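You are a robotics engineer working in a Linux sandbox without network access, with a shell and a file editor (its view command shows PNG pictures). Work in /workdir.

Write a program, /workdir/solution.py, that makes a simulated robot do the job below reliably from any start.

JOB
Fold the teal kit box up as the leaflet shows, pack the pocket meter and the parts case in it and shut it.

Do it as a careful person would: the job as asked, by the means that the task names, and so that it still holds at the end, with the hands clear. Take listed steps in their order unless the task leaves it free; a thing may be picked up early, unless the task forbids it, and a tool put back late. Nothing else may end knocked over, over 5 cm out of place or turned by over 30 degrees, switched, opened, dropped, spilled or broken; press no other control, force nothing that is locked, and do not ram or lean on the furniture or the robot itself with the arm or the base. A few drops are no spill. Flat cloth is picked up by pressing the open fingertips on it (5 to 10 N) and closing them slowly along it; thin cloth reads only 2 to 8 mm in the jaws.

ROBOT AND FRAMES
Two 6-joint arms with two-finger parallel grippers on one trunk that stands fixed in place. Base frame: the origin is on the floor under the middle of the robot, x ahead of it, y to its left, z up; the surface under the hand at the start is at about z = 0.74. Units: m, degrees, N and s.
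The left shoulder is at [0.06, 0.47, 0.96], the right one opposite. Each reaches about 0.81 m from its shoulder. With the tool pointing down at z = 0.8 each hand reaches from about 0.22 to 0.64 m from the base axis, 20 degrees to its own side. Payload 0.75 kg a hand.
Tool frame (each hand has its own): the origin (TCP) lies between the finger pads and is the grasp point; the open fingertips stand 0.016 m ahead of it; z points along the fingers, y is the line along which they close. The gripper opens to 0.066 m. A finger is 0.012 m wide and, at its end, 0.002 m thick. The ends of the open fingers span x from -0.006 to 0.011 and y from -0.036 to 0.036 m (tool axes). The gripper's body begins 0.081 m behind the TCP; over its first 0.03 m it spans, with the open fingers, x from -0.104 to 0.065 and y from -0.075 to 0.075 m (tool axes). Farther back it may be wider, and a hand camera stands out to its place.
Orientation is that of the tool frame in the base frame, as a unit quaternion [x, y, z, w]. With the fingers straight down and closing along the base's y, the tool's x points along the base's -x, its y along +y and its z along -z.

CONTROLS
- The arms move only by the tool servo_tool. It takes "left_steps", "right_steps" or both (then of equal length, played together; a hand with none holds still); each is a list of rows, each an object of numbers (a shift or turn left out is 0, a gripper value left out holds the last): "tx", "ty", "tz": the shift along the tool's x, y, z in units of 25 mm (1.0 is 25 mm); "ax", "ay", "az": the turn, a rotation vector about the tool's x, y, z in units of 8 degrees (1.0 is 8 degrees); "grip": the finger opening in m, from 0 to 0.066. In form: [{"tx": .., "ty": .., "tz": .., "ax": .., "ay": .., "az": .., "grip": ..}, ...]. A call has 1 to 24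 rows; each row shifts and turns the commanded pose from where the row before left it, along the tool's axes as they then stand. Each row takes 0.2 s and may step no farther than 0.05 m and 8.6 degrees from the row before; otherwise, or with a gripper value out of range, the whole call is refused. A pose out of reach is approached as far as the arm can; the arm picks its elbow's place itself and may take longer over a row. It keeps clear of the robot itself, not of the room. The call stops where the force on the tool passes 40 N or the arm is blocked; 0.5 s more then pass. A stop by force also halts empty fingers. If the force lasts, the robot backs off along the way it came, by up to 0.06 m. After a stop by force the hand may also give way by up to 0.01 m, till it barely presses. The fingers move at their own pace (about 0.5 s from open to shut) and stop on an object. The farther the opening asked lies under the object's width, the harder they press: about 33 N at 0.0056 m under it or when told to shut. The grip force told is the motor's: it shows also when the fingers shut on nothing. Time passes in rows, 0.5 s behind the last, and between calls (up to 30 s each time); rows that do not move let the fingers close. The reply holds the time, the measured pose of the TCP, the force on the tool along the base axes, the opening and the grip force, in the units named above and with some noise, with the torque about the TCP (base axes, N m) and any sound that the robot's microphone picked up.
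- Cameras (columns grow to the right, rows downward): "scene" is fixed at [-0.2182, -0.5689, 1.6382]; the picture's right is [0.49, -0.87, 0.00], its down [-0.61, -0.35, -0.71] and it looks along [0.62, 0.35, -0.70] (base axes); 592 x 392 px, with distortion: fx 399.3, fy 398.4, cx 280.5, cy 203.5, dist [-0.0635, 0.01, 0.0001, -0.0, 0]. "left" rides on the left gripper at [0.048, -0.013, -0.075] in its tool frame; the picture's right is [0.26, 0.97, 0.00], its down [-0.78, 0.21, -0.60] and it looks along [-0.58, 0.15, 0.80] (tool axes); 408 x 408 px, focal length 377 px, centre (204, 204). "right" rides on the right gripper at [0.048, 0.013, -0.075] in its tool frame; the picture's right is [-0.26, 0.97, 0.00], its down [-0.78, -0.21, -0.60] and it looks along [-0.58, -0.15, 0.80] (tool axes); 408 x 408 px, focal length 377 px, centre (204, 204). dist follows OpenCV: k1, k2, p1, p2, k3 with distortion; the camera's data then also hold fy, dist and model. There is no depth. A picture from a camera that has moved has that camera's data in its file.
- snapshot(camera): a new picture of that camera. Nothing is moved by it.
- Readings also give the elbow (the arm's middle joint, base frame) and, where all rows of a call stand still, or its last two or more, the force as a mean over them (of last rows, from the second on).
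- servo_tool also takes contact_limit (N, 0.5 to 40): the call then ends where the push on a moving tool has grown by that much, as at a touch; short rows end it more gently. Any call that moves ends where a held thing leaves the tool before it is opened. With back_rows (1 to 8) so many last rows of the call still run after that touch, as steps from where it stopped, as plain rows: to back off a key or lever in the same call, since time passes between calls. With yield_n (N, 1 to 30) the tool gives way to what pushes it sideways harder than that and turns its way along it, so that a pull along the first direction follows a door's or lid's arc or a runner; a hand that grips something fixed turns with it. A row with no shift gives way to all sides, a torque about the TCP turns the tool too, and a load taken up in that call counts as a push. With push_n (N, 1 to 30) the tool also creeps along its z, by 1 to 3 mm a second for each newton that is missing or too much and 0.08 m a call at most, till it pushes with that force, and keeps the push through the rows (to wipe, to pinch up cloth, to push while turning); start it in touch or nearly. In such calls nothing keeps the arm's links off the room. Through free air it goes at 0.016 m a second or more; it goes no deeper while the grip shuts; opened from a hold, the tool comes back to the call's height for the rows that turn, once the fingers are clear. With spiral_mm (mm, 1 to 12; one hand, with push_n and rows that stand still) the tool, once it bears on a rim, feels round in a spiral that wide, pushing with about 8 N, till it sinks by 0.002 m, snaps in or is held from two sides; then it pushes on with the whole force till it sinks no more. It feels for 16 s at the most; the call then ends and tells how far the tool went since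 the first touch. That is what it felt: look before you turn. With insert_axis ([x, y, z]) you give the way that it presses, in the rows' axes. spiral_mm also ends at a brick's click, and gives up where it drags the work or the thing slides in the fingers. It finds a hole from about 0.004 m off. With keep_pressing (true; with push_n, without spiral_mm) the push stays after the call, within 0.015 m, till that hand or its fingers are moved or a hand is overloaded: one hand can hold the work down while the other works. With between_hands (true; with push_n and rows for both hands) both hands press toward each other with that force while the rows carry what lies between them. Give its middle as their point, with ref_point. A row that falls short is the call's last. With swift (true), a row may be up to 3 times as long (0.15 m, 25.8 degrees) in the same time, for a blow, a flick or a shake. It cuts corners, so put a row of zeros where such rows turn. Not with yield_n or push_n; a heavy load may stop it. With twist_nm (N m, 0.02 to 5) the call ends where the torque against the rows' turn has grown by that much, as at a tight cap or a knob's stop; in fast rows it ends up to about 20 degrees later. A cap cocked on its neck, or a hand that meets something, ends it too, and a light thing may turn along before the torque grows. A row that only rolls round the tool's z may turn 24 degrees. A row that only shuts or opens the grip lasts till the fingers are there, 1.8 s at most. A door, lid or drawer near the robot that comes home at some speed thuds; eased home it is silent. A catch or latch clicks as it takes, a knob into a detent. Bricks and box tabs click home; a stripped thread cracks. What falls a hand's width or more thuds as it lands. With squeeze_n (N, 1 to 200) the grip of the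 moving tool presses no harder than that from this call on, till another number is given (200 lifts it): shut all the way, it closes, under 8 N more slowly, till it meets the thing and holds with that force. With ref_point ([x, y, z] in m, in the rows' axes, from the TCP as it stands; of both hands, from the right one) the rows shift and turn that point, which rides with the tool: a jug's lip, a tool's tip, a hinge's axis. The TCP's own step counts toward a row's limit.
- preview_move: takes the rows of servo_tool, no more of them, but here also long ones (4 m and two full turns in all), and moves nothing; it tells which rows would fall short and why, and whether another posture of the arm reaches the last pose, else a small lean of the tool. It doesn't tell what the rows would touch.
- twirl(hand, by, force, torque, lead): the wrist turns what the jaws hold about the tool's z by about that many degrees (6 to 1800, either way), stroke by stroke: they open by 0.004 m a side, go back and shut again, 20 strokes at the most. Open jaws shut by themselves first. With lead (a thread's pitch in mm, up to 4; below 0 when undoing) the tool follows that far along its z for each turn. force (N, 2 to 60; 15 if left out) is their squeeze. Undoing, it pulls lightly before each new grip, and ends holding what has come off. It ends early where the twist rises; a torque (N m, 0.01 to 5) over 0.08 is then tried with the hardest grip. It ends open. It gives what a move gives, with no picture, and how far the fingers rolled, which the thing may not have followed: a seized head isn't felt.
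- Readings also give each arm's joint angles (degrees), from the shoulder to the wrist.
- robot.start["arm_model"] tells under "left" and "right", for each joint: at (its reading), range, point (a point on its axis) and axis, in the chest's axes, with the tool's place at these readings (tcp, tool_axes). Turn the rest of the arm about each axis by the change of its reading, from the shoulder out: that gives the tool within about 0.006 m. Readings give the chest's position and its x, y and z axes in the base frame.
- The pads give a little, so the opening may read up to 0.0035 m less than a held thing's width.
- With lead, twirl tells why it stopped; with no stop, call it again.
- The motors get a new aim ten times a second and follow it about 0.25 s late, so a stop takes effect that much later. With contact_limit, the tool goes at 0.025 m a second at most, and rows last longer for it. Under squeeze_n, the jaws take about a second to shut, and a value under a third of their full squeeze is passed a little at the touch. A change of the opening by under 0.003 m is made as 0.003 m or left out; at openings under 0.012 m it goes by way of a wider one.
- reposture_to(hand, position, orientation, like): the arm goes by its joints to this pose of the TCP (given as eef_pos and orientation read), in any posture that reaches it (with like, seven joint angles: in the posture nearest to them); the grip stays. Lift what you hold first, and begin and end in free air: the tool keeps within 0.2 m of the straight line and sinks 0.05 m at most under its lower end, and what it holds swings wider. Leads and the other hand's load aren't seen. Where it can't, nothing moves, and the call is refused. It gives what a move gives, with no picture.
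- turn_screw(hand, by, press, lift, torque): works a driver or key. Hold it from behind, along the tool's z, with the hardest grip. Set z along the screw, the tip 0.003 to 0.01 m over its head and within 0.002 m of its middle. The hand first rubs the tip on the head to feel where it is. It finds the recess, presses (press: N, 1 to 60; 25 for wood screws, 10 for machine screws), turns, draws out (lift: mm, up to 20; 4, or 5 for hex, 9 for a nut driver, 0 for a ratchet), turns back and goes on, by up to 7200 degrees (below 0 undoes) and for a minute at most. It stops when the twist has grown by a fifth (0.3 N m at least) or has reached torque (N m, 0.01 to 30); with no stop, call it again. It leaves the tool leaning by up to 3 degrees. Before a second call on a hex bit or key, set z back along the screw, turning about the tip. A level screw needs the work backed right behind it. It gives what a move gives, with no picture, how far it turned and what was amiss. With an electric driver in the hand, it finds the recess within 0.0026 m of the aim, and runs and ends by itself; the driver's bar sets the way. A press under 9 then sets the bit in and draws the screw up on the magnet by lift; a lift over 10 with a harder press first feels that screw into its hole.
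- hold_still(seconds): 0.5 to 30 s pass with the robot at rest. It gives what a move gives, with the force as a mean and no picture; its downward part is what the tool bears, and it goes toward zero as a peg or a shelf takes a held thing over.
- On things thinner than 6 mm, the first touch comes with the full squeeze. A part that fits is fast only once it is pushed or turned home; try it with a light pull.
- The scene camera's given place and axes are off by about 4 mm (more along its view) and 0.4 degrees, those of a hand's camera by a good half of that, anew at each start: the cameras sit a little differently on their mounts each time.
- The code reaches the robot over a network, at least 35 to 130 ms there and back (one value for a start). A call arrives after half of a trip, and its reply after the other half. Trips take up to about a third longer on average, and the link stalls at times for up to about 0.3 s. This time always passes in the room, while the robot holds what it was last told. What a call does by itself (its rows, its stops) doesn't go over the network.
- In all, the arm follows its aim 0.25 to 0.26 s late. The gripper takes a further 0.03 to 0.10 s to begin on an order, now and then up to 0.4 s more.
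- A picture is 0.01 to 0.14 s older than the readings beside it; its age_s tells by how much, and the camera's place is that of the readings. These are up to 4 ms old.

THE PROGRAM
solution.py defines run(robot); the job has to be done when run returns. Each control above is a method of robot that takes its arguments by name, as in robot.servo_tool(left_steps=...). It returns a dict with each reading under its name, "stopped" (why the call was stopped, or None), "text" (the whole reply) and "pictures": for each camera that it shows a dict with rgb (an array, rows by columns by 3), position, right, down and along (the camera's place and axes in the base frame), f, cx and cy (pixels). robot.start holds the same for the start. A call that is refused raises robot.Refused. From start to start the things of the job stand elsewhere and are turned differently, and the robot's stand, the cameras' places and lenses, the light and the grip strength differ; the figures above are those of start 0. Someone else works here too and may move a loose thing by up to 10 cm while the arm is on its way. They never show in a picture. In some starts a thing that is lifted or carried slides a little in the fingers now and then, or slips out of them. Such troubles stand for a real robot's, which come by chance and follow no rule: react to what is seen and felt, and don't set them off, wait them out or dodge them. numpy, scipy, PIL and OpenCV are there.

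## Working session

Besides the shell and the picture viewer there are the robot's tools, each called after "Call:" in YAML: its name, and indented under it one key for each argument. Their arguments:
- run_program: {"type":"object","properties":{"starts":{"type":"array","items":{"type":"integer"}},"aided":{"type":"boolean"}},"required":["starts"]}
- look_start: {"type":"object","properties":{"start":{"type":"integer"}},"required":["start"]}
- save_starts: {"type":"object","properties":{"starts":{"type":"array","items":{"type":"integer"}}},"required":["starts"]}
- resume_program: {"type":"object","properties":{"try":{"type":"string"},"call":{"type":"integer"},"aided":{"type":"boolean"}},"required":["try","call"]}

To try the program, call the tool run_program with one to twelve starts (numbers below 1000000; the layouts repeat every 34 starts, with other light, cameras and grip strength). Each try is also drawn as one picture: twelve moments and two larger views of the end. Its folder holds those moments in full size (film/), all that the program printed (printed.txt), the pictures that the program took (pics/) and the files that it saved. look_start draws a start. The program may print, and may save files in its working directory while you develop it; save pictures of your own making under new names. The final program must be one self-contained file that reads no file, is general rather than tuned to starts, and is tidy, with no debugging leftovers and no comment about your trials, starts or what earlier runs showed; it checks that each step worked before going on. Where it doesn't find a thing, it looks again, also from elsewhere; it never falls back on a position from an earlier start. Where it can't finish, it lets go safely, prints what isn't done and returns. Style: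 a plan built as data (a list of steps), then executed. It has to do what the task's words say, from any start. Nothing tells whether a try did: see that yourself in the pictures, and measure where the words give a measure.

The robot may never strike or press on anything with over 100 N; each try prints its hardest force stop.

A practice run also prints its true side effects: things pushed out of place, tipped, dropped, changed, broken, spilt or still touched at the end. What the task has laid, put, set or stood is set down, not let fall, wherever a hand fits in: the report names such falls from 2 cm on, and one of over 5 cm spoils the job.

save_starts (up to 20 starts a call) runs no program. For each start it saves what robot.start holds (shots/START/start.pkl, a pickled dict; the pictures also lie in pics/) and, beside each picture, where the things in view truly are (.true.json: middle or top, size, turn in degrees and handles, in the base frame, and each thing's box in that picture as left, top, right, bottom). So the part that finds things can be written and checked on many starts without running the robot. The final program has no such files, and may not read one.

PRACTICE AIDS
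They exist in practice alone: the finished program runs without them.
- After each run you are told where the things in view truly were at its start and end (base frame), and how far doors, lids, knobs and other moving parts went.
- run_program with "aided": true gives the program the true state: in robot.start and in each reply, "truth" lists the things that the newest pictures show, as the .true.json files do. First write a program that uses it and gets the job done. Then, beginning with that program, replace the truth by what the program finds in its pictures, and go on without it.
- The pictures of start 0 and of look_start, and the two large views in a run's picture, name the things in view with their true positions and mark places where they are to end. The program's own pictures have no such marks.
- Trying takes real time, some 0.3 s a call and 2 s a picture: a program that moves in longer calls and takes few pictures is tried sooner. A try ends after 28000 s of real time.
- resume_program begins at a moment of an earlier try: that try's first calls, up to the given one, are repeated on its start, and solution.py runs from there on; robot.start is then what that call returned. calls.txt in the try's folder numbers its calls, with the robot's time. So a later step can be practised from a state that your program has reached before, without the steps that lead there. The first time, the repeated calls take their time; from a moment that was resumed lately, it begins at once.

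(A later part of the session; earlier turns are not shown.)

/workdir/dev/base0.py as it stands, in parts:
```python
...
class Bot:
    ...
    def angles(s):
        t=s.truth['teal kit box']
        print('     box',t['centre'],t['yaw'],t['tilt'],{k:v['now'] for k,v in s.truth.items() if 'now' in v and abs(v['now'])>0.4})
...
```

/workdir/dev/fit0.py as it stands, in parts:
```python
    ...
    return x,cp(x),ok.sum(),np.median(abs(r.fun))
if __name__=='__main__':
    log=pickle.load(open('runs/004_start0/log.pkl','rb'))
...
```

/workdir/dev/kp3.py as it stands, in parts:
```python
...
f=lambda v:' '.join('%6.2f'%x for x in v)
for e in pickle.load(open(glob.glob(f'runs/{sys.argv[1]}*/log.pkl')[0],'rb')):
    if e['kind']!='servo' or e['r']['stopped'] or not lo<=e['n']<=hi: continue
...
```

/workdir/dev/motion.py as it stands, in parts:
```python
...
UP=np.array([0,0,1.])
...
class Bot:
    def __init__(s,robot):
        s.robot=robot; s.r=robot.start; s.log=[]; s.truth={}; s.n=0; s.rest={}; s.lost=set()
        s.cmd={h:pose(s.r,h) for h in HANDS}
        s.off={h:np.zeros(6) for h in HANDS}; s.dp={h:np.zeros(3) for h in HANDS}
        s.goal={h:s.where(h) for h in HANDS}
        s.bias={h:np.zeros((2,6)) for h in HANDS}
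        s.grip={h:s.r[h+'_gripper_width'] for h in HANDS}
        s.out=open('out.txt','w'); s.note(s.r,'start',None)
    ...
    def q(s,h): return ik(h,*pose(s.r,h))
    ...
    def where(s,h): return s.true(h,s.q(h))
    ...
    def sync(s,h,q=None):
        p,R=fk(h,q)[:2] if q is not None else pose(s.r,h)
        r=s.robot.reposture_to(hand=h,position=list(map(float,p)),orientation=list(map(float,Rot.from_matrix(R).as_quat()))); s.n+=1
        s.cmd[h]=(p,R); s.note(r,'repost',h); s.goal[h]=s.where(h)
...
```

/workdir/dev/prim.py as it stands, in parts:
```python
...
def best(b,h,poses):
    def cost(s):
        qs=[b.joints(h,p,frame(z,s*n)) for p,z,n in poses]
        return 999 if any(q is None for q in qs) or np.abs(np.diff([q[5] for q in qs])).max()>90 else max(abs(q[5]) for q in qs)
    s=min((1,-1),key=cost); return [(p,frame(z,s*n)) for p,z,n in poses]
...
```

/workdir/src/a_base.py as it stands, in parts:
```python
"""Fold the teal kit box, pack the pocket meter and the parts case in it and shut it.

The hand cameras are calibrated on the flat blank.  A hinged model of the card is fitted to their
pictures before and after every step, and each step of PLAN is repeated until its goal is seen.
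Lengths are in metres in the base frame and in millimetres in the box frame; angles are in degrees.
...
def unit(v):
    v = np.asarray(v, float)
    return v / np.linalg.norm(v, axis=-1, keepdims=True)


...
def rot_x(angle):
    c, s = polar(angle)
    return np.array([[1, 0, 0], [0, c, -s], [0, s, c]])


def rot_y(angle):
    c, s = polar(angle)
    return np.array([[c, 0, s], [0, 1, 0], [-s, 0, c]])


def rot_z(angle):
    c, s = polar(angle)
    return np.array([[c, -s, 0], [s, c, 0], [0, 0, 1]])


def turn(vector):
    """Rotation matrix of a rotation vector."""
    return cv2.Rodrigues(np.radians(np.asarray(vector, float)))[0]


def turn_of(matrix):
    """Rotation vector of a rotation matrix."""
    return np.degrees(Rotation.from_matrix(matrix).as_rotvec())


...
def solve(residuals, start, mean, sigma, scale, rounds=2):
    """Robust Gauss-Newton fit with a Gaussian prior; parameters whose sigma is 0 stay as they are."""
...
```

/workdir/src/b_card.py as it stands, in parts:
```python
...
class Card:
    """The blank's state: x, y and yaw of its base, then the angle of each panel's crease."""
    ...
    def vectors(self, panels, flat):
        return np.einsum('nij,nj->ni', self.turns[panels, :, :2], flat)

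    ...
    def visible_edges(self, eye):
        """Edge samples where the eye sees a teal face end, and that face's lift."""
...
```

```bash
cd /workdir; cat > src/c_arm.py <<'E'
# ---------------------------------------------------------------- the arms

TIP = np.array([0.003, 0.0, 0.016])         # middle of the fingers' ends in the tool frame
UPPER_ARM, FOREARM, WRIST, ELBOW_SET = 0.30594, 0.3, 0.2, 11.31
Chain = namedtuple('Chain', 'tcp axes joint_axes joint_points')


def shoulder(hand):
    return np.array([0.06, 0.47 * SIDE[hand], 0.96])


def forward(hand, q):
    """Tool pose and joint axes at the six joint angles."""
    waist = rot_z(q[0])
    elbow = shoulder(hand) + waist @ rot_y(q[1]) @ np.array([0.06, 0, 0.3])
    forearm = waist @ rot_y(q[1] + q[2] - 90)
    wrist = elbow + forearm[:, 0] * FOREARM
    pitched = forearm @ rot_x(q[3]) @ rot_y(q[4])
    rolled = pitched @ rot_x(q[5])
    return Chain(wrist + WRIST * pitched[:, 0], rolled[:, ::-1] * (-1, 1, 1),
                 np.array([UP, waist[:, 1], waist[:, 1], forearm[:, 0], pitched[:, 1], pitched[:, 0]]),
                 np.array([shoulder(hand), shoulder(hand), elbow, wrist, wrist, wrist]))


def inverse(hand, tcp, axes):
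    """Joint angles for a tool pose, or None out of reach."""
    wrist = tcp - WRIST * axes[:, 2] - shoulder(hand)
    cosine = (wrist @ wrist - UPPER_ARM ** 2 - FOREARM ** 2) / (2 * UPPER_ARM * FOREARM)
    if abs(cosine) > 1:
        return None
    bend = np.arccos(cosine)
    lean = np.arctan2(np.hypot(*wrist[:2]), wrist[2]) - np.arctan2(FOREARM * np.sin(bend), UPPER_ARM + FOREARM * cosine)
    waist, lean, bend = np.degrees([np.arctan2(wrist[1], wrist[0]), lean, bend])
    forearm = rot_z(waist) @ rot_y(lean + bend - 90)
    z = forearm.T @ axes[:, 2]
    twist, pitch = np.degrees([np.arctan2(z[1], -z[2]), np.arccos(np.clip(z[0], -1, 1))])
    y = (forearm @ rot_x(twist) @ rot_y(pitch)).T @ axes[:, 1]
    return np.array([waist, lean - ELBOW_SET, bend + ELBOW_SET, twist, pitch, np.degrees(np.arctan2(y[2], y[1]))])


def gravity(hand, q):
    """Torque of the arm's own weight about each joint, in kg m."""
    tcp, axes, joint_axes, points = forward(hand, q)
    masses = [(0.54, points[2], 2), (1.0, (points[2] + points[3]) / 2, 3),
              (1.0, 0.6 * points[3] + 0.4 * tcp - 0.006 * axes[:, 0], 6)]
    torque = np.zeros(6)
    for mass, centre, joints in masses:
        torque[:joints] += mass * (np.cross(centre - points[:joints], -UP) * joint_axes[:joints]).sum(1)
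    return torque


def hull(hand, q, width):
    """Spheres (x, y, z, radius) that cover the fingers, the gripper with its cameras and the forearm."""
    tcp, axes, _, points = forward(hand, q)
    balls = []
    for s in (-1, 1):
        balls += [(0.003, s * (width / 2 + 0.001), 0.012, 0.004), (0.003, s * (width / 2 + 0.002), 0.002, 0.007)]
        for z, half, thick in ((-0.012, 0.006, 0.005), (-0.028, 0.009, 0.007), (-0.045, 0.012, 0.009), (-0.06, 0.016, 0.011)):
            balls += [(0.004 + k * half, s * (width / 2 + thick), z, thick + 0.002) for k in (-1, 1)]
    balls += [(x, y, -0.097, 0.02) for x in (-0.016, 0.016) for y in (-0.057, -0.028, 0, 0.028, 0.057)]
    balls += [(0.048, -0.013 * SIDE[hand], -0.08, 0.018), (-0.05, 0, -0.118, 0.02)]
    balls += [(-0.083, y, -0.108, 0.028) for y in (-0.008, 0.008)] + [(0, 0, z, 0.033) for z in (-0.13, -0.165, -0.2)]
    balls = np.array(balls)
    balls[:, :3] = tcp + balls[:, :3] @ axes.T
    return np.r_[balls, [[*(points[3] + (points[2] - points[3]) * t), 0.035] for t in (0.15, 0.3, 0.5, 0.7, 1)]]


def gap(balls, others):
    return (np.linalg.norm(balls[:, None, :3] - others[None, :, :3], axis=2) - balls[:, None, 3] - others[None, :, 3]).min()


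def gap_to_stand(balls):
    """Distance from the plate that the arms stand on."""
    return (np.hypot(np.maximum(balls[:, 0] - 0.18, 0), np.maximum(balls[:, 2] - 0.835, 0)) - balls[:, 3]).min()


def read_joints(reply, hand):
    axes = Rotation.from_quat(reply[hand + '_orientation']).as_matrix()
    return inverse(hand, np.array(reply[hand + '_eef_pos']), axes)


E
cat > dev/pnp.py <<'E'
import pickle,sys,glob,time
for f in ('a_base','b_card','c_arm'): exec(open(f'/workdir/src/{f}.py').read())
np.set_printoptions(precision=2,suppress=True,linewidth=200)
def balance(rgb,ref):
    im=rgb.astype('f4'); 
    for k in range(2):
        w=im*(ref.mean()/ref); t=(w[...,1]-w[...,0])/(w[...,1]+w[...,0]+10); u=(w[...,2]-w[...,1])/(w[...,1]+w[...,2]+10)
        n=(np.hypot(t,u)<0.12)&(w.mean(2)>60)&(im.max(2)<250)
        if k==0 and n.sum()>3000: ref=np.median(im[n]/im[n][:,1:2],0)
    return w,t,u
class Pic:
    def __init__(s,d,hand,q):
        s.hand,s.q,s.f,s.c=hand,q,d['f'],np.array([d['cx'],d['cy']])-.5
        ch=forward(hand,q); M=Rotation.from_matrix(np.array([d['right'],d['down'],d['along']]).T).as_matrix()
        s.mp=(d['position']-ch.tcp)@ch.axes; s.mR=ch.axes.T@M; s.pos=np.array(d['position']); s.R=M
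        im=d['rgb'].astype('f4'); b=im[230:330,5:30] if hand=='right' else im[230:330,-30:-5]
        w,t,u=balance(cv2.GaussianBlur(im,(0,0),0.6),b.mean((0,1))); s.t=t/0.31; s.rgb=d['rgb']; V=w.mean(2); s.V=V
        dark=cv2.morphologyEx(((V<b.mean()*2.2)&(t<0.15)).astype('u1'),cv2.MORPH_OPEN,np.ones((7,7))); s.ok=1-cv2.dilate(dark,np.ones((9,9)))
    def proj(s,P,pos,R):
        Q=(P-pos)@R; return Q[...,:2]/np.maximum(Q[...,2:],1e-3)*s.f+s.c
def samp(im,uv,o=1,c=np.nan): return map_coordinates(im,[uv[...,1],uv[...,0]],order=o,cval=c,output=float)
def match(im,uv,n,w):
    s=np.arange(-w-1,w+1.1,0.5); prof=samp(im,uv[:,None]+n[:,None]*s[:,None]); g=np.nan_to_num(prof[:,:-4]-prof[:,4:]); s=s[2:-2]
    k=np.clip((g*(1-0.4*(s/w)**2)).argmax(1),1,len(s)-2); i=np.arange(len(k)); a,b,c=g[i,k-1],g[i,k],g[i,k+1]
    return uv+n*(s[k]+0.25*np.clip((a-c)/np.minimum(a-2*b+c,-1e-6),-2,2))[:,None],b
def edges(p,card,pos,R,w):
    i,l=card.visible_edges(pos); P=card.points(EDGE_PANEL[i],EDGE_POINT[i],l); N=card.vectors(EDGE_PANEL[i],EDGE_NORMAL[i]); T=card.vectors(EDGE_PANEL[i],EDGE_NORMAL[i,::-1]*(1,-1))
    uv=p.proj(P,pos,R); n=p.proj(P+N*.001,pos,R)-uv; t=unit(p.proj(P+T*.001,pos,R)-uv); n=unit(n-t*(n*t).sum(1)[:,None])
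    E,b=match(p.t,uv,n,w); ok=(b>0.22)&(samp(p.ok,E,0,0)>0)
    return i[ok],l[ok],E[ok],n[ok]
def pnp(p,card):
    i,l=card.visible_edges(p.pos); I,O=(card.points(EDGE_PANEL[i],EDGE_POINT[i]+EDGE_NORMAL[i]*d,l) for d in(-7,7))
    T=np.where(p.ok,np.clip(p.t,0,1),np.nan); best=[]
    for v in np.mgrid[-9:9.1:1.5,-9:9.1:1.5,-9:9.1:3].reshape(3,-1).T:
        R=p.R@turn(v); best.append((np.nansum(samp(T,p.proj(I,p.pos,R),0)-samp(T,p.proj(O,p.pos,R),0)-.4),*v))
    x=np.r_[0,0,0,max(best)[1:]]; cam=lambda x:(p.pos+x[:3],p.R@turn(x[3:]))
    for w in (16,12,8,5,3,3):
        i,l,E,n=edges(p,card,*cam(x),w); P=card.points(EDGE_PANEL[i],EDGE_POINT[i],l)
        f=lambda x:((p.proj(P,*cam(x))-E)*n).sum(1)
        x=solve(f,x,np.zeros(6),np.array([.03]*3+[10]*3),w/5)
    return cam(x),(i,l,E,n),np.median(abs(f(x)))
if __name__=='__main__':
  out={}
  for d in sorted(glob.glob('runs/00[456]*')):
    log=pickle.load(open(d+'/log.pkl','rb')); res=[]
    for e in log:
        if e['kind']!='snap' or e['arg']=='scene': continue
        h=e['arg']; t=e['truth']['teal kit box']; card=Card(np.r_[t['centre'][:2],t['yaw']-180,np.zeros(len(NAMES))])
        p=Pic(e['r']['pictures'][h],h,read_joints(e['read'],h)); w=e['read'][h+'_gripper_width']
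        (pos,R),m,md=pnp(p,card); ch=forward(h,p.q); dR=R@p.R.T
        print(d[5:],h[0],len(m[0]),'%.2f'%md,'w%.0f'%(w*1000),'dtcp',(pos+dR@(ch.tcp-p.pos)-ch.tcp)*1000,'rot',turn_of(dR),'q',p.q.round(),t['centre'],t['yaw'])
        res.append(dict(h=h,q=p.q,mp=p.mp,mR=p.mR,f=p.f,c=p.c,m=m,state=card.state,pos=pos,R=R,md=md,w=w,rgb=p.rgb))
    out[d[5:]]=res
  pickle.dump(out,open('dev/pnp.pkl','wb'))
E
time python3 dev/pnp.py | cut -c1-170
```

```text
004_start0 l 248 0.12 w66 dtcp [-0.43  0.27  1.46] rot [-1.7   3.12 -3.54] q [-59.  21.  76.   0.  93.  -0.] [0.414, -0.004, 0.742] 169.0
004_start0 l 129 0.17 w66 dtcp [ 0.63 -1.81  3.01] rot [-2.08  2.97 -3.29] q [-48.  21.  92.   0.  76.  -0.] [0.414, -0.004, 0.742] 169.0
004_start0 l 132 0.17 w66 dtcp [-0.42 -1.84  3.24] rot [-1.19  1.03 -3.11] q [-50.  19.  94.   0.  59.  89.] [0.414, -0.004, 0.742] 169.0
004_start0 l 118 0.14 w66 dtcp [0.66 1.96 0.55] rot [-0.27  0.54 -2.5 ] q [-50.  21.  87.   0.  42. 139.] [0.414, -0.004, 0.742] 169.0
004_start0 l 61 0.14 w66 dtcp [-0.08  0.27  2.35] rot [-0.46 -0.82 -2.16] q [-47.  25.  98.  -0.  26. 140.] [0.414, -0.004, 0.742] 169.0
004_start0 l 123 0.12 w66 dtcp [ 0.57  4.2  -0.43] rot [-0.44 -0.03 -2.67] q [-57.  34.  67.   0.  44. 140.] [0.414, -0.004, 0.742] 169.0
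004_start0 l 193 0.18 w66 dtcp [ 1.69 -2.7   2.99] rot [-1.07  1.07 -3.5 ] q [-50.  19.  94.   1.  58.  60.] [0.414, -0.004, 0.742] 169.0
004_start0 l 109 0.15 w66 dtcp [-0.21  2.14  0.75] rot [-1.23  1.75 -3.49] q [-49.  19.  94.  -0.  59. -80.] [0.414, -0.004, 0.742] 169.0
004_start0 r 160 0.11 w66 dtcp [0.91 1.37 1.65] rot [ 1.97 -0.1  -3.15] q [ 42.  -6. 113.  -1.  83.   1.] [0.414, -0.004, 0.742] 169.0
004_start0 r 82 0.12 w66 dtcp [-0.67  3.36  1.06] rot [ 1.74 -0.64 -2.84] q [ 37.  10. 116.  -1.  74.   1.] [0.414, -0.004, 0.742] 169.0
004_start0 r 148 0.16 w66 dtcp [-1.04  3.39  1.2 ] rot [ 1.8   0.51 -3.1 ] q [50. 16. 97. -1. 68.  1.] [0.414, -0.004, 0.742] 169.0
004_start0 r 122 0.12 w66 dtcp [-4.29  6.19  1.91] rot [ 1.79 -0.27 -3.15] q [ 42.  10. 108.  -2.  54. -89.] [0.414, -0.004, 0.742] 169.0
004_start0 r 90 0.20 w66 dtcp [-4.09  4.6   3.26] rot [ 1.98  0.13 -2.98] q [  39.    6.  118.   -3.   28. -138.] [0.414, -0.004, 0.742] 169.0
004_start0 r 133 0.20 w66 dtcp [-4.43  2.65  2.68] rot [ 2.52  0.91 -2.51] q [  51.   20.   90.   -2.   41. -139.] [0.414, -0.004, 0.742] 169.0
004_start0 r 188 0.18 w66 dtcp [-1.58  6.25  2.13] rot [ 1.93 -0.21 -2.19] q [ 42.  10. 108.  -2.  54. -59.] [0.414, -0.004, 0.742] 169.0
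004_start0 r 117 0.11 w66 dtcp [-0.14 -4.81  2.  ] rot [ 0.93  1.6  -3.04] q [  36.    2.  137.  102.   26. -126.] [0.414, -0.004, 0.742] 169.0
004_start0 l 125 0.11 w66 dtcp [ 4.06 -0.66  2.03] rot [-1.89  0.67 -3.09] q [-46.  34.  80. -12.  56.  49.] [0.414, -0.004, 0.742] 169.0
004_start0 r 116 0.14 w66 dtcp [ 0.9  -6.52  1.38] rot [ 1.09  1.66 -2.84] q [  36.    2.  137.  102.   26. -126.] [0.414, -0.004, 0.742] 169.0
004_start0 l 15 0.07 w0 dtcp [-0.45 -3.46  0.65] rot [-2.2  -0.29 -3.12] q [-46.  34.  79. -12.  56.  49.] [0.414, -0.004, 0.742] 169.0
004_start0 r 119 0.15 w66 dtcp [  4.13 -10.77  -0.78] rot [ 1.52  1.8  -2.27] q [  36.    2.  137.  102.   26. -126.] [0.414, -0.004, 0.742] 169.0
004_start0 l 0 nan w0 dtcp [0. 0. 0.] rot [0. 0. 0.] q [-46.  34.  79. -13.  56. 139.] [0.414, -0.004, 0.742] 169.0
004_start0 r 118 0.13 w66 dtcp [ 1.33 -6.45  1.29] rot [ 1.05  1.69 -2.79] q [  36.    2.  137.  102.   26. -126.] [0.414, -0.004, 0.742] 169.0
004_start0 l 46 0.12 w66 dtcp [-5.53 15.43  2.25] rot [-5.35 -1.35 -1.11] q [-46.  34.  79. -12.  56. 139.] [0.414, -0.004, 0.742] 169.0
005_start0 r 88 0.18 w66 dtcp [-0.87  1.39  3.82] rot [ 2.78  0.78 -2.53] q [ 57.  40.  73. -11.  49.  17.] [0.414, -0.004, 0.742] 169.0
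005_start0 r 83 0.19 w66 dtcp [-1.63  4.84  3.11] rot [ 2.87  1.   -2.4 ] q [ 62.  38.  75. -24.  49.  30.] [0.414, -0.004, 0.742] 169.0
005_start0 l 141 0.18 w66 dtcp [2.42 1.29 3.09] rot [-1.2   0.34 -2.49] q [-52.  40.  73.  -7.  48.  82.] [0.414, -0.004, 0.742] 169.0
005_start0 l 138 0.14 w66 dtcp [ 0.93 -0.15  2.8 ] rot [-1.53  0.55 -3.2 ] q [-49.  42.  64.  -7.  58.  90.] [0.414, -0.004, 0.742] 169.0
005_start0 r 74 0.10 w66 dtcp [ 2.64 -1.72  3.71] rot [ 1.88  0.74 -2.74] q [49. 39. 81. 24. 35. 18.] [0.414, -0.004, 0.742] 169.0
005_start0 r 97 0.21 w66 dtcp [1.88 1.41 4.09] rot [ 2.42  1.09 -2.89] q [54. 41. 76. 14. 38. 32.] [0.414, -0.004, 0.742] 169.0
005_start0 l 52 0.13 w66 dtcp [-1.3   1.66  2.74] rot [-2.39 -1.11 -2.07] q [ -48.   17.  112.  -17.   32. -175.] [0.414, -0.004, 0.742] 169.0
005_start0 l 63 0.17 w66 dtcp [-0.06 -5.8   2.8 ] rot [-1.63 -0.87 -3.53] q [ -36.   28.   99.  -34.   51. -162.] [0.414, -0.004, 0.742] 169.0
005_start0 r 84 0.18 w66 dtcp [-2.06  7.27  0.84] rot [ 1.47  0.47 -3.37] q [ 44.  28.  95.  19.  46. -80.] [0.414, -0.004, 0.742] 169.0
005_start0 r 82 0.16 w66 dtcp [-1.03  6.73  2.03] rot [ 1.44  0.69 -3.11] q [ 42.  31.  90.  26.  49. -86.] [0.414, -0.004, 0.742] 169.0
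005_start0 l 68 0.24 w66 dtcp [ 0.91 -1.92  4.26] rot [-3.59 -0.42 -2.72] q [ -28.   39.   80.  -22.   62. -175.] [0.414, -0.004, 0.742] 169.0
005_start0 l 70 0.16 w66 dtcp [ 2.45 -3.07  5.88] rot [-3.04  0.02 -2.96] q [ -30.   38.   79.  -20.   65. -174.] [0.414, -0.004, 0.742] 169.0
005_start0 r 91 0.18 w66 dtcp [-1.58  3.3   4.75] rot [ 2.36  1.68 -2.8 ] q [ 58.  37.  75.   4.  48. -67.] [0.414, -0.004, 0.742] 169.0
005_start0 r 84 0.16 w66 dtcp [-2.45  3.77  4.  ] rot [ 2.2   1.13 -2.76] q [ 54.  44.  62.  13.  58. -72.] [0.414, -0.004, 0.742] 169.0
005_start0 l 59 0.24 w66 dtcp [-1.06 -1.34  3.6 ] rot [-4.25  0.12 -3.6 ] q [ -23.   70.   30.  -18.   87. -167.] [0.414, -0.004, 0.742] 169.0
005_start0 l 58 0.18 w64 dtcp [ 0.17 -1.22  4.82] rot [-4.29 -0.17 -3.38] q [ -23.   67.   36.  -19.   83. -167.] [0.414, -0.004, 0.742] 169.0
005_start0 r 47 0.56 w66 dtcp [-5.   12.37  1.07] rot [ 6.11 -2.26  1.81] q [46. 31. 82. -2. 48. 65.] [0.414, -0.004, 0.742] 169.0
005_start0 r 49 0.58 w66 dtcp [-5.74  5.55  2.2 ] rot [ 3.72 -1.73 -0.27] q [ 48.  30.  88. -10.  41.  72.] [0.414, -0.004, 0.742] 169.0
005_start0 l 74 0.18 w66 dtcp [ 2.57 -4.36  8.41] rot [-4.53 -1.33 -2.3 ] q [ -21.   36.   86.  -31.   73. -160.] [0.414, -0.004, 0.742] 169.0
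005_start0 l 90 0.16 w66 dtcp [ 3.05 -2.48  5.34] rot [-4.19 -1.52 -1.88] q [ -18.   36.   85.  -33.   73. -160.] [0.414, -0.004, 0.742] 169.0
005_start0 r 117 0.27 w66 dtcp [1.45 2.65 4.13] rot [ 2.03  1.03 -3.21] q [53. 39. 69. 22. 50. 38.] [0.414, -0.004, 0.742] 169.0
005_start0 r 160 0.19 w60 dtcp [0.3  1.73 5.69] rot [ 1.75  1.41 -2.98] q [61. 36. 81. 19. 36. 47.] [0.414, -0.004, 0.742] 169.0
005_start0 l 0 nan w66 dtcp [0. 0. 0.] rot [0. 0. 0.] q [-16.  58.  56.  -8.  85. -31.] [0.414, -0.004, 0.742] 169.0
005_start0 l 120 0.17 w66 dtcp [ 7.14  4.72 -1.39] rot [ 1.36  0.44 -1.46] q [-64.  39.  81.  38.  32.  16.] [0.414, -0.004, 0.742] 169.0
005_start12 r 86 0.25 w66 dtcp [-1.32  1.93  3.32] rot [-0.53 -1.46  0.9 ] q [ 57.  39.  73. -11.  49.  17.] [0.454, 0.021, 0.741] -170.0
005_start12 r 94 0.26 w66 dtcp [-1.46  3.53  3.  ] rot [-0.34 -1.49  1.06] q [ 62.  37.  76. -24.  48.  30.] [0.454, 0.021, 0.741] -170.0
005_start12 l 82 0.12 w66 dtcp [-3.96 -0.46 -0.14] rot [-1.5   0.73  1.5 ] q [-51.  39.  73.  -8.  48.  82.] [0.454, 0.021, 0.741] -170.0
005_start12 l 84 0.15 w66 dtcp [-5.37  0.04  0.98] rot [-1.34  0.1   1.46] q [-49.  42.  65.  -7.  58.  90.] [0.454, 0.021, 0.741] -170.0
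005_start12 r 44 0.24 w66 dtcp [ -5.96 -22.47  -6.42] rot [-3.08 -4.13 -4.79] q [49. 39. 80. 24. 35. 17.] [0.454, 0.021, 0.741] -170.0
005_start12 r 40 0.26 w66 dtcp [ 19.02 -12.98 -30.43] rot [-1.4  -6.77 -3.11] q [54. 41. 76. 14. 38. 32.] [0.454, 0.021, 0.741] -170.0
005_start12 l 41 0.07 w66 dtcp [-0.86 -2.1   4.33] rot [ 1.   -1.37  1.04] q [ -48.   17.  112.  -17.   33. -175.] [0.454, 0.021, 0.741] -170.0
005_start12 l 54 0.12 w66 dtcp [ 1.32 -0.17 -0.61] rot [0.29 0.23 1.  ] q [ -36.   28.   99.  -34.   51. -162.] [0.454, 0.021, 0.741] -170.0
005_start12 r 111 0.20 w66 dtcp [-0.87  2.47  2.05] rot [-1.23 -2.11  0.87] q [ 44.  28.  95.  19.  47. -80.] [0.454, 0.021, 0.741] -170.0
005_start12 r 110 0.23 w66 dtcp [-0.48  2.09  1.37] rot [-1.33 -2.02  0.88] q [ 42.  31.  90.  26.  49. -86.] [0.454, 0.021, 0.741] -170.0
005_start12 l 80 0.30 w66 dtcp [0.36 1.84 1.05] rot [-1.06 -0.37  1.43] q [ -28.   39.   81.  -22.   61. -175.] [0.454, 0.021, 0.741] -170.0
005_start12 l 74 0.20 w66 dtcp [-0.35  1.7   2.42] rot [-1.07 -0.91  1.21] q [ -30.   38.   80.  -20.   64. -174.] [0.454, 0.021, 0.741] -170.0
005_start12 r 107 0.23 w66 dtcp [1.33 1.29 4.45] rot [-0.7  -1.73  1.03] q [ 58.  38.  74.   4.  49. -67.] [0.454, 0.021, 0.741] -170.0
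005_start12 r 86 0.21 w66 dtcp [1.58 1.   1.08] rot [-0.52 -1.73  0.68] q [ 54.  44.  62.  13.  58. -71.] [0.454, 0.021, 0.741] -170.0
005_start12 l 91 0.20 w66 dtcp [2.63 1.03 0.73] rot [-0.85 -0.01  1.27] q [ -23.   70.   30.  -18.   87. -167.] [0.454, 0.021, 0.741] -170.0
005_start12 l 89 0.30 w63 dtcp [2.81 1.16 1.63] rot [-1.03 -0.18  1.29] q [ -23.   67.   36.  -19.   83. -167.] [0.454, 0.021, 0.741] -170.0
005_start12 r 69 0.12 w66 dtcp [-0.65  5.45 -1.78] rot [-1.55 -1.51 -0.17] q [47. 32. 82. -3. 48. 66.] [0.454, 0.021, 0.741] -170.0
005_start12 r 69 0.13 w66 dtcp [-0.37  6.79 -1.07] rot [-1.51 -1.39 -0.15] q [48. 30. 88. -9. 42. 72.] [0.454, 0.021, 0.741] -170.0
005_start12 l 80 0.24 w66 dtcp [2.87 1.54 0.93] rot [-0.16 -0.17  1.49] q [ -20.   36.   86.  -31.   73. -160.] [0.454, 0.021, 0.741] -170.0
005_start12 l 93 0.18 w66 dtcp [3.56 1.36 1.36] rot [-0.08 -0.06  1.46] q [ -18.   37.   85.  -33.   73. -159.] [0.454, 0.021, 0.741] -170.0
005_start12 r 96 0.11 w66 dtcp [-3.37  0.22 -1.13] rot [-0.8  -1.72  0.4 ] q [53. 39. 70. 22. 50. 38.] [0.454, 0.021, 0.741] -170.0
005_start12 r 70 0.19 w66 dtcp [  4.81 -44.67 -15.72] rot [ 0.72 -4.31  0.99] q [61. 34. 84. 12. 40. 56.] [0.454, 0.021, 0.741] -170.0
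005_start12 l 80 0.11 w66 dtcp [ 8.02  6.19 -4.52] rot [-2.3   2.99  1.59] q [ -53.   19.  104.  -44.   12. -174.] [0.454, 0.021, 0.741] -170.0
005_start12 l 80 0.09 w66 dtcp [-0.78  8.58 -6.53] rot [-2.23  0.89  2.31] q [ -43.   25.  102.  -84.   26. -130.] [0.454, 0.021, 0.741] -170.0
005_start7 r 59 0.13 w66 dtcp [-5.69 20.75 -4.73] rot [-2.84 -4.51 -2.92] q [ 57.  40.  73. -11.  49.  17.] [0.389, 0.043, 0.741] -160.0
005_start7 r 73 0.17 w66 dtcp [-7.57 12.93 -1.69] rot [-0.87 -3.92 -0.24] q [ 62.  37.  76. -24.  48.  30.] [0.389, 0.043, 0.741] -160.0
005_start7 l 79 0.12 w66 dtcp [-2.85  0.18 -3.97] rot [ 1.48 -0.75  0.7 ] q [-52.  40.  72.  -7.  48.  82.] [0.389, 0.043, 0.741] -160.0
005_start7 l 94 0.31 w66 dtcp [-1.78  1.06 -1.43] rot [ 1.8  -0.8   0.68] q [-49.  42.  65.  -7.  58.  90.] [0.389, 0.043, 0.741] -160.0
005_start7 r 50 0.12 w66 dtcp [0.54 0.98 2.02] rot [-1.13 -1.01  1.31] q [49. 39. 80. 24. 36. 17.] [0.389, 0.043, 0.741] -160.0
005_start7 r 67 0.13 w66 dtcp [1.17 3.57 0.67] rot [-0.95 -1.39  1.04] q [54. 41. 76. 14. 38. 33.] [0.389, 0.043, 0.741] -160.0
005_start7 l 59 0.22 w66 dtcp [-3.81 -1.15 -3.46] rot [ 2.22  0.14 -0.89] q [ -48.   17.  112.  -17.   32. -175.] [0.389, 0.043, 0.741] -160.0
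005_start7 l 76 0.27 w66 dtcp [-4.74 -0.32 -2.75] rot [ 1.99  0.73 -0.71] q [ -36.   28.   99.  -34.   52. -162.] [0.389, 0.043, 0.741] -160.0
005_start7 r 126 0.36 w66 dtcp [-1.46  3.    3.71] rot [-2.19 -2.35  1.29] q [ 44.  29.  95.  19.  47. -80.] [0.389, 0.043, 0.741] -160.0
005_start7 r 117 0.36 w66 dtcp [-2.02 -5.23 -4.88] rot [-0.58 -1.67  0.73] q [ 42.  31.  90.  26.  49. -85.] [0.389, 0.043, 0.741] -160.0
005_start7 l 99 0.22 w66 dtcp [-2.55  0.94 -1.24] rot [ 1.22  0.78 -0.3 ] q [ -28.   38.   82.  -23.   62. -175.] [0.389, 0.043, 0.741] -160.0
005_start7 l 94 0.19 w66 dtcp [-2.21  1.7  -0.89] rot [ 1.22  0.67 -0.22] q [ -30.   37.   80.  -21.   66. -174.] [0.389, 0.043, 0.741] -160.0
005_start7 r 116 0.28 w66 dtcp [-2.95  1.37 -0.3 ] rot [-0.65 -2.2   0.63] q [ 58.  37.  75.   4.  48. -67.] [0.389, 0.043, 0.741] -160.0
005_start7 r 108 0.30 w66 dtcp [-0.96  1.29 -0.53] rot [-1.1  -2.02  0.67] q [ 54.  44.  62.  13.  59. -71.] [0.389, 0.043, 0.741] -160.0
005_start7 l 82 0.28 w66 dtcp [-1.26  0.17 -0.75] rot [2.02 0.86 0.59] q [ -22.   70.   30.  -18.   89. -166.] [0.389, 0.043, 0.741] -160.0
005_start7 l 87 0.19 w66 dtcp [1.1  7.22 0.36] rot [ 1.08 -0.   -0.5 ] q [-66.  38.  80.   9.  40. -88.] [0.389, 0.043, 0.741] -160.0
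005_start7 r 74 0.19 w66 dtcp [ 0.53  6.64 -0.08] rot [-0.98 -2.63  0.83] q [ 51.  27.  94. -12.  42.  71.] [0.389, 0.043, 0.741] -160.0
005_start7 r 76 0.19 w66 dtcp [-4.14  0.34  3.08] rot [ 0.41 -2.42  2.77] q [ 52.  26.  99. -22.  36.  81.] [0.389, 0.043, 0.741] -160.0
005_start7 l 65 0.14 w66 dtcp [ 4.21  3.27 -1.2 ] rot [1.74 0.12 0.53] q [-52.  27.  87.  10.  53. -79.] [0.389, 0.043, 0.741] -160.0
005_start7 l 67 0.13 w66 dtcp [ 9.28 -0.07 13.21] rot [1.26 3.15 0.92] q [-53.  28.  81.   7.  61. -79.] [0.389, 0.043, 0.741] -160.0
005_start7 r 117 0.21 w66 dtcp [ 1.07  4.15 -0.84] rot [-0.87 -2.    0.75] q [61. 35. 81. 17. 41. 42.] [0.389, 0.043, 0.741] -160.0
005_start7 r 123 0.19 w66 dtcp [ 0.07  3.38 -1.55] rot [-0.81 -2.1   0.78] q [63. 37. 79. 18. 36. 46.] [0.389, 0.043, 0.741] -160.0
005_start7 l 88 0.08 w66 dtcp [ 2.13  0.23 -1.43] rot [ 0.99 -0.85  0.45] q [-63.  40.  71.  26.  40.  36.] [0.389, 0.043, 0.741] -160.0
005_start7 l 98 0.10 w66 dtcp [ 2.36 -0.68 -0.54] rot [ 0.9  -0.92  0.28] q [-65.  39.  81.  38.  31.  16.] [0.389, 0.043, 0.741] -160.0
006_start0 r 76 0.17 w66 dtcp [-2.95  3.37  4.19] rot [ 2.94  1.23 -2.28] q [ 62.  39.  74. -29.  46.  35.] [0.414, -0.004, 0.742] 169.0
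006_start0 l 151 0.19 w66 dtcp [ 1.21 -0.08  3.14] rot [-1.51  0.16 -3.08] q [-47.  43.  64. -10.  54. 100.] [0.414, -0.004, 0.742] 169.0
006_start0 r 86 0.15 w66 dtcp [2.07 0.15 4.48] rot [ 2.17  1.09 -3.16] q [50. 42. 77. 26. 33. 24.] [0.414, -0.004, 0.742] 169.0
006_start0 l 89 0.15 w66 dtcp [4.82 2.69 0.33] rot [ 1.08  0.48 -1.6 ] q [-68.  35.  88.  30.  31.  57.] [0.414, -0.004, 0.742] 169.0
006_start0 r 80 0.17 w66 dtcp [-3.84  2.44 -1.85] rot [ 2.4   0.9  -3.88] q [  43.   27.  101.   31.   39. -102.] [0.414, -0.004, 0.742] 169.0
006_start0 l 72 0.12 w66 dtcp [4.93 0.87 7.69] rot [-1.61 -1.81 -1.61] q [-48.  46.  67. -46.  38.  78.] [0.414, -0.004, 0.742] 169.0
006_start0 r 59 0.21 w66 dtcp [-1.58  6.08  3.51] rot [ 2.15  1.89 -2.69] q [ 60.  39.  79.   5.  46. -75.] [0.414, -0.004, 0.742] 169.0
006_start0 l 75 0.14 w66 dtcp [5.25 3.42 2.66] rot [ 0.69  1.75 -2.17] q [-66.  36.  84.  12.  35. -99.] [0.414, -0.004, 0.742] 169.0
006_start0 r 60 0.11 w66 dtcp [1.03 4.99 2.13] rot [ 1.98  1.3  -3.43] q [ 52.  25. 101. -30.  31.  96.] [0.414, -0.004, 0.742] 169.0
006_start0 l 82 0.24 w66 dtcp [ 1.63  3.1  -1.19] rot [-0.19  2.3  -2.89] q [-53.  30.  82.  11.  57. -90.] [0.414, -0.004, 0.742] 169.0
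006_start0 r 149 0.21 w66 dtcp [1.38 1.8  6.31] rot [ 1.63  1.49 -2.98] q [62. 37. 82. 27. 33. 43.] [0.414, -0.004, 0.742] 169.0
006_start0 l 119 0.14 w66 dtcp [ 8.38  5.13 -1.21] rot [ 1.72  0.38 -1.3 ] q [-66.  38.  82.  50.  32.  11.] [0.414, -0.004, 0.742] 169.0
006_start0 r 95 0.19 w66 dtcp [-1.46  2.86  3.09] rot [ 2.01  0.63 -3.07] q [57. 36. 78. -0. 63. 96.] [0.414, -0.004, 0.742] 169.0
006_start0 l 136 0.13 w66 dtcp [1.11 0.43 1.01] rot [-0.89  1.03 -3.62] q [-56.  49.  49.   0.  65.  74.] [0.414, -0.004, 0.742] 169.0
006_start12 r 80 0.15 w66 dtcp [-0.43  4.11  3.58] rot [-0.3  -1.1   1.26] q [ 62.  39.  75. -29.  46.  35.] [0.454, 0.021, 0.741] -170.0
006_start12 l 85 0.20 w66 dtcp [-4.97  1.22  0.46] rot [-1.5   0.29  1.62] q [-47.  43.  65. -10.  54. 100.] [0.454, 0.021, 0.741] -170.0
006_start12 r 44 0.29 w66 dtcp [ -5.06 -23.37  -5.32] rot [-3.23 -3.85 -5.06] q [50. 42. 77. 26. 33. 24.] [0.454, 0.021, 0.741] -170.0
006_start12 l 80 0.13 w66 dtcp [0.97 5.82 4.64] rot [-2.16  3.95  0.88] q [-68.  35.  88.  30.  31.  58.] [0.454, 0.021, 0.741] -170.0
006_start12 r 37 0.72 w66 dtcp [ 11.55 -17.77 -13.91] rot [-6.21  4.47  3.51] q [  43.   27.  101.   31.   39. -103.] [0.454, 0.021, 0.741] -170.0
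006_start12 l 78 0.11 w66 dtcp [-2.31  0.35  3.1 ] rot [-0.96  0.98  1.31] q [-48.  46.  67. -46.  39.  78.] [0.454, 0.021, 0.741] -170.0
006_start12 r 65 0.19 w66 dtcp [0.6  1.53 3.88] rot [-0.47 -1.76  1.07] q [ 60.  39.  79.   5.  46. -76.] [0.454, 0.021, 0.741] -170.0
006_start12 l 116 0.25 w66 dtcp [ 0.24 -2.14  4.47] rot [-1.57  0.97  1.14] q [-66.  37.  84.  13.  35. -99.] [0.454, 0.021, 0.741] -170.0
006_start12 r 78 0.16 w66 dtcp [-0.3  10.69 -0.26] rot [-1.37 -0.88 -0.17] q [ 52.  25. 101. -31.  31.  97.] [0.454, 0.021, 0.741] -170.0
006_start12 l 86 0.26 w66 dtcp [ 2.52 -3.47  3.1 ] rot [-1.62  0.79  1.2 ] q [-53.  30.  82.  11.  56. -90.] [0.454, 0.021, 0.741] -170.0
006_start12 r 158 0.13 w66 dtcp [-5.01  0.35 -0.86] rot [-0.5  -1.79  0.6 ] q [61. 37. 82. 28. 33. 43.] [0.454, 0.021, 0.741] -170.0
006_start12 l 111 0.09 w66 dtcp [-4.33  1.22 -0.7 ] rot [-1.69  1.28  0.52] q [-66.  38.  82.  49.  32.  12.] [0.454, 0.021, 0.741] -170.0
006_start12 r 157 0.24 w66 dtcp [-3.73  3.06  2.34] rot [-0.32 -1.6   0.74] q [58. 35. 78. -0. 63. 96.] [0.454, 0.021, 0.741] -170.0
006_start12 l 81 0.12 w66 dtcp [-4.36  0.47 -1.16] rot [-1.8   1.02  1.22] q [-56.  50.  48.  -0.  66.  74.] [0.454, 0.021, 0.741] -170.0
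numpy/_core/fromnumeric.py:3860: RuntimeWarning: Mean of empty slice.
  return _methods._mean(a, axis=axis, dtype=dtype,
numpy/_core/_methods.py:144: RuntimeWarning: invalid value encountered in scalar divide
  ret = ret.dtype.type(ret / rcount)

real	0m35.378s
user	0m34.243s
sys	0m0.782s
```

```bash
cd /workdir; cat > dev/calm.py <<'E'
exec(open('/workdir/dev/pnp.py').read().split("if __name__")[0])
D=pickle.load(open('dev/pnp.pkl','rb'))
def info(e,card):
    i,l,E,n=e['m']; P=card.points(EDGE_PANEL[i],EDGE_POINT[i],l)
    def f(x):
        Q=(P-e['pos']-x[:3])@(turn(x[3:])@e['R']); return ((Q[:,:2]/Q[:,2:]*e['f']+e['c']-E)*n).sum(1)
    r=f(np.zeros(6)); J=np.array([(f(np.eye(6)[k]*s)-r)/s for k,s in enumerate([1e-5]*3+[1e-3]*3)]).T; w=1/(1+(r/0.6)**2)
    return np.linalg.inv(J.T@(J*w[:,None])/1.5**2+np.diag([1/.03**2]*3+[1/10**2]*3))
def model(e,c):
    q=e['q']; g=gravity(e['h'],q)
    ch=forward(e['h'],q+c[:6]+c[21:27]*g+c[27:33]*np.tanh(g/0.005)); ro=turn(c[33:39]@ch.joint_axes); p=ch.tcp+c[6:9]; Rb=turn(c[9:12]); p=shoulder(e['h'])+Rb@(p-shoulder(e['h'])); R=Rb@ro@ch.axes@turn(c[18:21])
    return p+R@(e['mp']+c[12:15]),R@e['mR']@turn(c[15:18]),p
S=dict(dq=(0,[2]*6),dp=(6,[.004]*3),base=(9,[.5]*3),mp=(12,[.002]*3),mr=(15,[.3]*3),tr=(18,[2]*3),flex=(21,[0,2,3,10,10,30]),lash=(27,[0,.3,.3,.5,.5,.5]),rq=(33,[3]*6))
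for st in ('start0','start12','start7'):
  es=[e for k,v in D.items() if k.endswith('_'+st) for e in v if len(e['m'][0])>58 and e['md']<0.32 and e['w']>0.05]
  card=Card(es[0]['state'])
  es=[e for e in es if np.linalg.norm(e['pos']+e['R']@e['mR'].T@-e['mp']-forward(e['h'],e['q']).tcp)<0.0105]
  for e in es:
    C=info(e,card); ch=forward(e['h'],e['q']); d=e['pos']-ch.tcp; K=np.eye(6); K[:3,3:]=-np.array([[0,-d[2],d[1]],[d[2],0,-d[0]],[-d[1],d[0],0]])*np.pi/180
    e['L']=np.linalg.cholesky(np.linalg.inv(C+K@np.diag([.0007**2]*3+[.2**2]*3)@K.T)).T
  for mod in ('rq dp mp mr','dq mp mr','dq dp mp mr','dq dp mp mr tr','dq dp mp mr base','dq dp mp mr flex','dq dp mp mr lash','dq dp mp mr flex lash','dq mp mr flex lash','dq dp mp mr flex lash tr base'):
    sg=np.zeros(39)
    for m in mod.split(): a,v=S[m]; sg[a:a+len(v)]=v
    def res(x,raw=False):
        Rz=rot_z(x[2]); out=[]
        for e in es:
            pos,R,p=model(e,x[3:42] if e['h']=='left' else x[42:]); mp=card.centre+[x[0],x[1],0]+Rz@(e['pos']-card.centre); rv=turn_of(Rz@e['R']@R.T)
            out.append(np.r_[(mp+turn(rv)@(p-pos)-p)*1000,rv] if raw else e['L']@np.r_[mp-pos,rv])
        return np.array(out) if raw else np.concatenate(out)
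    x=solve(res,np.zeros(81),np.zeros(81),np.r_[.0005,.0005,.4,sg,sg],1.5,2); r=res(x,True)
    print(st,len(es),'%-30s'%mod,'cost %.0f'%np.log(1+(res(x)/1.5)**2).sum(),'med',np.median(abs(r),0))
    if mod=='dq dp mp mr flex lash':
        for o in (3,42): print('     dq',x[o:o+6],'dp',x[o+6:o+9]*1000,'mp',x[o+12:o+15]*1000,'flex',x[o+22:o+27],'lash',x[o+28:o+33])
E
time python3 dev/calm.py
```

```text
start0 52 rq dp mp mr                    cost 124 med [1.18 1.64 1.24 0.17 0.17 0.22]
start0 52 dq mp mr                       cost 74 med [0.92 1.1  0.92 0.19 0.19 0.18]
start0 52 dq dp mp mr                    cost 66 med [0.95 1.06 0.83 0.14 0.17 0.15]
start0 52 dq dp mp mr tr                 cost 65 med [0.9  0.99 0.84 0.15 0.18 0.15]
start0 52 dq dp mp mr base               cost 64 med [0.78 0.91 0.78 0.14 0.17 0.15]
start0 52 dq dp mp mr flex               cost 64 med [0.95 1.01 0.81 0.14 0.17 0.15]
start0 52 dq dp mp mr lash               cost 65 med [0.91 1.05 0.83 0.13 0.17 0.15]
start0 52 dq dp mp mr flex lash          cost 64 med [0.97 1.04 0.82 0.14 0.16 0.15]
     dq [ 0.88 -0.19 -0.72 -2.88  0.64  4.83] dp [ 0.38  1.11 -1.  ] mp [-0.85  1.37  0.56] flex [ 0.09  0.8  -0.97  1.21 -1.49] lash [-0.   -0.02  0.04 -0.03 -0.08]
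     dq [-0.02 -0.48  0.24  1.14 -1.08  2.28] dp [-2.38 -1.44 -1.24] mp [-1.53 -0.56 -0.19] flex [ 0.08 -0.28  0.9  -2.28  0.08] lash [-0.01  0.01 -0.01  0.03 -0.  ]
start0 52 dq mp mr flex lash             cost 69 med [0.88 1.05 0.95 0.18 0.16 0.17]
start0 52 dq dp mp mr flex lash tr base  cost 60 med [0.77 0.83 0.76 0.16 0.15 0.15]
start12 28 rq dp mp mr                    cost 29 med [1.18 0.74 1.16 0.15 0.17 0.18]
start12 28 dq mp mr                       cost 21 med [0.93 0.81 0.88 0.25 0.17 0.12]
start12 28 dq dp mp mr                    cost 19 med [0.72 0.52 0.92 0.22 0.16 0.12]
start12 28 dq dp mp mr tr                 cost 19 med [0.84 0.53 0.95 0.21 0.21 0.13]
start12 28 dq dp mp mr base               cost 18 med [0.81 0.45 0.92 0.22 0.15 0.12]
start12 28 dq dp mp mr flex               cost 17 med [0.75 0.51 0.76 0.21 0.16 0.13]
start12 28 dq dp mp mr lash               cost 18 med [0.74 0.5  0.84 0.21 0.16 0.11]
start12 28 dq dp mp mr flex lash          cost 17 med [0.78 0.5  0.75 0.21 0.15 0.11]
     dq [ 0.05 -0.57 -0.05 -0.92 -0.67 -1.11] dp [-0.67  1.65 -0.3 ] mp [-0.62 -2.76  0.1 ] flex [0.29 0.43 1.27 0.42 0.48] lash [-0.01 -0.    0.   -0.01  0.02]
     dq [ 0.62 -0.34  0.09 -1.84 -0.79  0.31] dp [-0.99  1.13  1.03] mp [ 1.15 -1.12 -0.39] flex [0.11 0.68 0.13 2.19 1.58] lash [-0.01  0.    0.1  -0.02  0.08]
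start12 28 dq mp mr flex lash             cost 19 med [0.95 0.73 0.73 0.22 0.18 0.09]
start12 28 dq dp mp mr flex lash tr base  cost 16 med [0.89 0.55 0.76 0.23 0.19 0.11]
start7 18 rq dp mp mr                    cost 19 med [1.13 0.87 0.91 0.2  0.12 0.15]
start7 18 dq mp mr                       cost 21 med [1.24 0.53 0.98 0.22 0.18 0.2 ]
start7 18 dq dp mp mr                    cost 14 med [0.92 0.5  0.78 0.17 0.23 0.15]
start7 18 dq dp mp mr tr                 cost 14 med [1.06 0.53 0.9  0.16 0.25 0.15]
start7 18 dq dp mp mr base               cost 12 med [1.   0.6  0.62 0.18 0.16 0.13]
start7 18 dq dp mp mr flex               cost 13 med [0.89 0.52 0.76 0.18 0.24 0.16]
start7 18 dq dp mp mr lash               cost 14 med [0.91 0.48 0.81 0.15 0.22 0.19]
start7 18 dq dp mp mr flex lash          cost 13 med [0.87 0.51 0.78 0.16 0.25 0.19]
     dq [-0.31  0.41 -0.01  1.64  0.93 -1.32] dp [ 2.29 -2.18  0.92] mp [-0.51  1.08 -0.02] flex [-0.24  0.32 -1.56  0.44 -0.12] lash [ 0.01 -0.   -0.09 -0.01 -0.01]
     dq [ 0.58 -0.15 -0.07 -2.35 -0.58  0.39] dp [-0.38  1.59  0.92] mp [-0.58  1.14 -0.35] flex [ 0.28  0.34 -0.04  0.04  1.8 ] lash [-0.   -0.    0.04 -0.04  0.09]
start7 18 dq mp mr flex lash             cost 18 med [1.26 0.69 0.99 0.23 0.22 0.19]
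start7 18 dq dp mp mr flex lash tr base  cost 12 med [1.09 0.55 0.5  0.15 0.25 0.16]
real	0m35.886s
user	0m36.047s
sys	0m0.141s
```

```bash
cd /workdir; for r in 039 040 044 046 047 049 051; do echo "#### $r"; sed -n '/^def body/,$p' runs/${r}_start0/solution.py; done
```

```text
#### 039
def body(b):
    carry(b,'left','pocket meter',(0.52,0.37),0)
    for s in (-1,1):
        W,X,Y=axes(b)
        drag(b,np.array([0.388 if s<0 else 0.356,0.10,0.74]),2 if s<0 else 0); home(b,'left'); W,X,Y=axes(b)
        hold(b,'right',W(-s*20,-15),tool(80,45,0),20)
        W,X,Y=axes(b)
        prise(b,'left',W(s*86.5,50),s*X,48.9)
        W,X,Y=axes(b)
        swing(b,'left',W(s*86.5,50),s*X,48.9,138,dwell=(5,10,20,30) if s<0 else (30,))
        lift(b,'right',0.07)
    W,X,Y=axes(b); drag(b,np.array([0.365,-0.005,0.74]),0); home(b,'left'); W,X,Y=axes(b); b.show('left')
#### 040
def body(b):
    W,X,Y=axes(b)
    hold(b,'right',W(0,-200),tool(60,15,0),10,0.066)
    for s in (-1,1):
        W,X,Y=axes(b)
        ear3(b,'left',s,1,dwell=10)
    lift(b,'right'); W,X,Y=axes(b)
    hold(b,'left',W(0,165),tool(-60,15,0),10,0.066)
    for s in (-1,1):
        W,X,Y=axes(b)
        ear3(b,'right',s,-1,dwell=10)
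    lift(b,'left'); W,X,Y=axes(b); b.show('left')
#### 044
def body(b):
    W,X,Y=axes(b)
    hold(b,'right',W(0,-30),tool(88,40,0),17)
    front(b)
    lift(b,'right',0.09); axes(b); b.show('right')
#### 046
def body(b):
    b.holding=('right',b.joints('right',*b.goal['right']),17); h='left'
    t,R=b.goal[h]; b.show(h,'start')
    path(b,h,[(t+UP*0.003,R,0.02,None)]*2)
    path(b,h,[(t+UP*0.003,R,0.0,None)]*8,squeeze_n=5); b.show(h,'light'); b.say(b.r['left_grip_force'])
    path(b,h,[(t+UP*(0.003-0.001*k),R,0.0,-UP*2*k) for k in (1,2,3,4,4)]); b.show(h,'pressed'); b.say(b.r['left_grip_force'])
    path(b,h,[(t,R,0.03,None)]*3,squeeze_n=200); b.show(h,'open'); lift(b,h,0.07); b.snap('scene'); b.show(h,'up')
    lift(b,'right',0.09); axes(b); b.show('right')
#### 047
def body(b):
    h='left'; W,X,Y=axes(b)
    R=pick(b,h,W(0,81,54),leanframe(X,0*X))
    b.fly(h,W(0,81,75),R,grip=0.05); b.to(h,W(0,81,57),learn=True); b.show(h,'above')
    for f in (4,8,12,16,20):
        path(b,h,[(W(0,81,53-f/6),R,0.05,-UP*f)]*2); b.show(h,'press %d'%f)
    lift(b,h,0.07); b.snap('scene'); b.show(h,'up'); b.snap(h)
#### 049
def body(b):
    b.to('right',b.goal['right'][0]+[0,-0.12,0]); lift(b,'left',0.05); W,X,Y=axes(b); h='right'
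    hold(b,'left',W(0,10),tool(-90,12,180),12,0.066); W,X,Y=axes(b)
    prise(b,h,W(0,-86.5),-Y,252.6,{'back wall':1,'lid':.8},push=3,first=40); W,X,Y=axes(b)
    a0=b.truth['back wall']['now']+b.truth['lid']['now']
    up=np.linspace(a0,91,16); down=np.linspace(91,53,8)[1:]
    twist(b,h,[lidpose(W,X,Y,a) for a in np.r_[up,down]],len(up),10,'lid',w=0.066)
    for s in (1,-1):
        W,X,Y=axes(b); a0=b.truth['back wall']['now']+b.truth['lid']['now']*.8
        up=np.linspace(0,120,18); down=np.linspace(120,72,8)[1:]
        twist(b,h,[wingpose(W,X,Y,s,a0,a,31) for a in np.r_[up,down]],len(up),5,'wing',out=0.07)
    W,X,Y=axes(b); a0=b.truth['back wall']['now']+b.truth['lid']['now']*.8
    up=[(a0+(5-a0)*min(1,1.3*t),0,138*t) for t in np.linspace(0,1,24)]; down=[(5+25*t,0,138-53*t) for t in np.linspace(0,1,9)[1:]]
    twist(b,h,[lidpose(W,X,Y,*a) for a in up+down],len(up),10,'flap',w=0.066)
    b.snap(h); b.show('left')
#### 051
def body(b):
    h='right'; b.holding=('left',b.joints('left',*b.goal['left']),12); W,X,Y=axes(b)
    prise(b,h,W(0,-86.5),-Y,252.6,{'back wall':1,'lid':.8},push=2.5,first=42,need=3); W,X,Y=axes(b)
    S=scoop(b,h,W,X,Y); up=np.linspace(22,91,15); down=np.linspace(91,53,8)[1:]
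    P=best(b,h,S+[lidpose(W,X,Y,a) for a in np.r_[up,down]]); k=len(S); t,R=P[0]
    b.fly(h,t+UP*0.04,R,grip=0.04); b.to(h,t,learn=True); b.show(h,'beside')
    b.go(h,P[1:k],step=0.008); b.show(h,'scooped')
    path(b,h,[(*p,0.0,None) for p in [P[k]]*3+P[k:k+len(up)]]); b.show(h,'upright'); wait(b,10)
    path(b,h,[(*p,0.0,None) for p in P[k+len(up):]]); t,R=P[-1]
    path(b,h,[(t-R[:,2]*z,R,0.04,None) for z in (0,0,0,.01,.025,.04,.055)]); b.snap('scene'); b.show(h,'out')
    for s in (1,-1):
        W,X,Y=axes(b); a0=b.truth['back wall']['now']+b.truth['lid']['now']*.8
        up=np.linspace(0,120,18); down=np.linspace(120,72,8)[1:]
        twist(b,h,[wingpose(W,X,Y,s,a0,a,31) for a in np.r_[up,down]],len(up),5,'wing',out=0.07)
    W,X,Y=axes(b); a0=b.truth['back wall']['now']+b.truth['lid']['now']*.8
    up=[(a0+(5-a0)*min(1,1.3*t),0,138*t) for t in np.linspace(0,1,24)]; down=[(5+25*t,0,138-53*t) for t in np.linspace(0,1,9)[1:]]
    twist(b,h,[lidpose(W,X,Y,*a) for a in up+down],len(up),10,'flap',w=0.066)
    b.snap(h); b.show('left')
```

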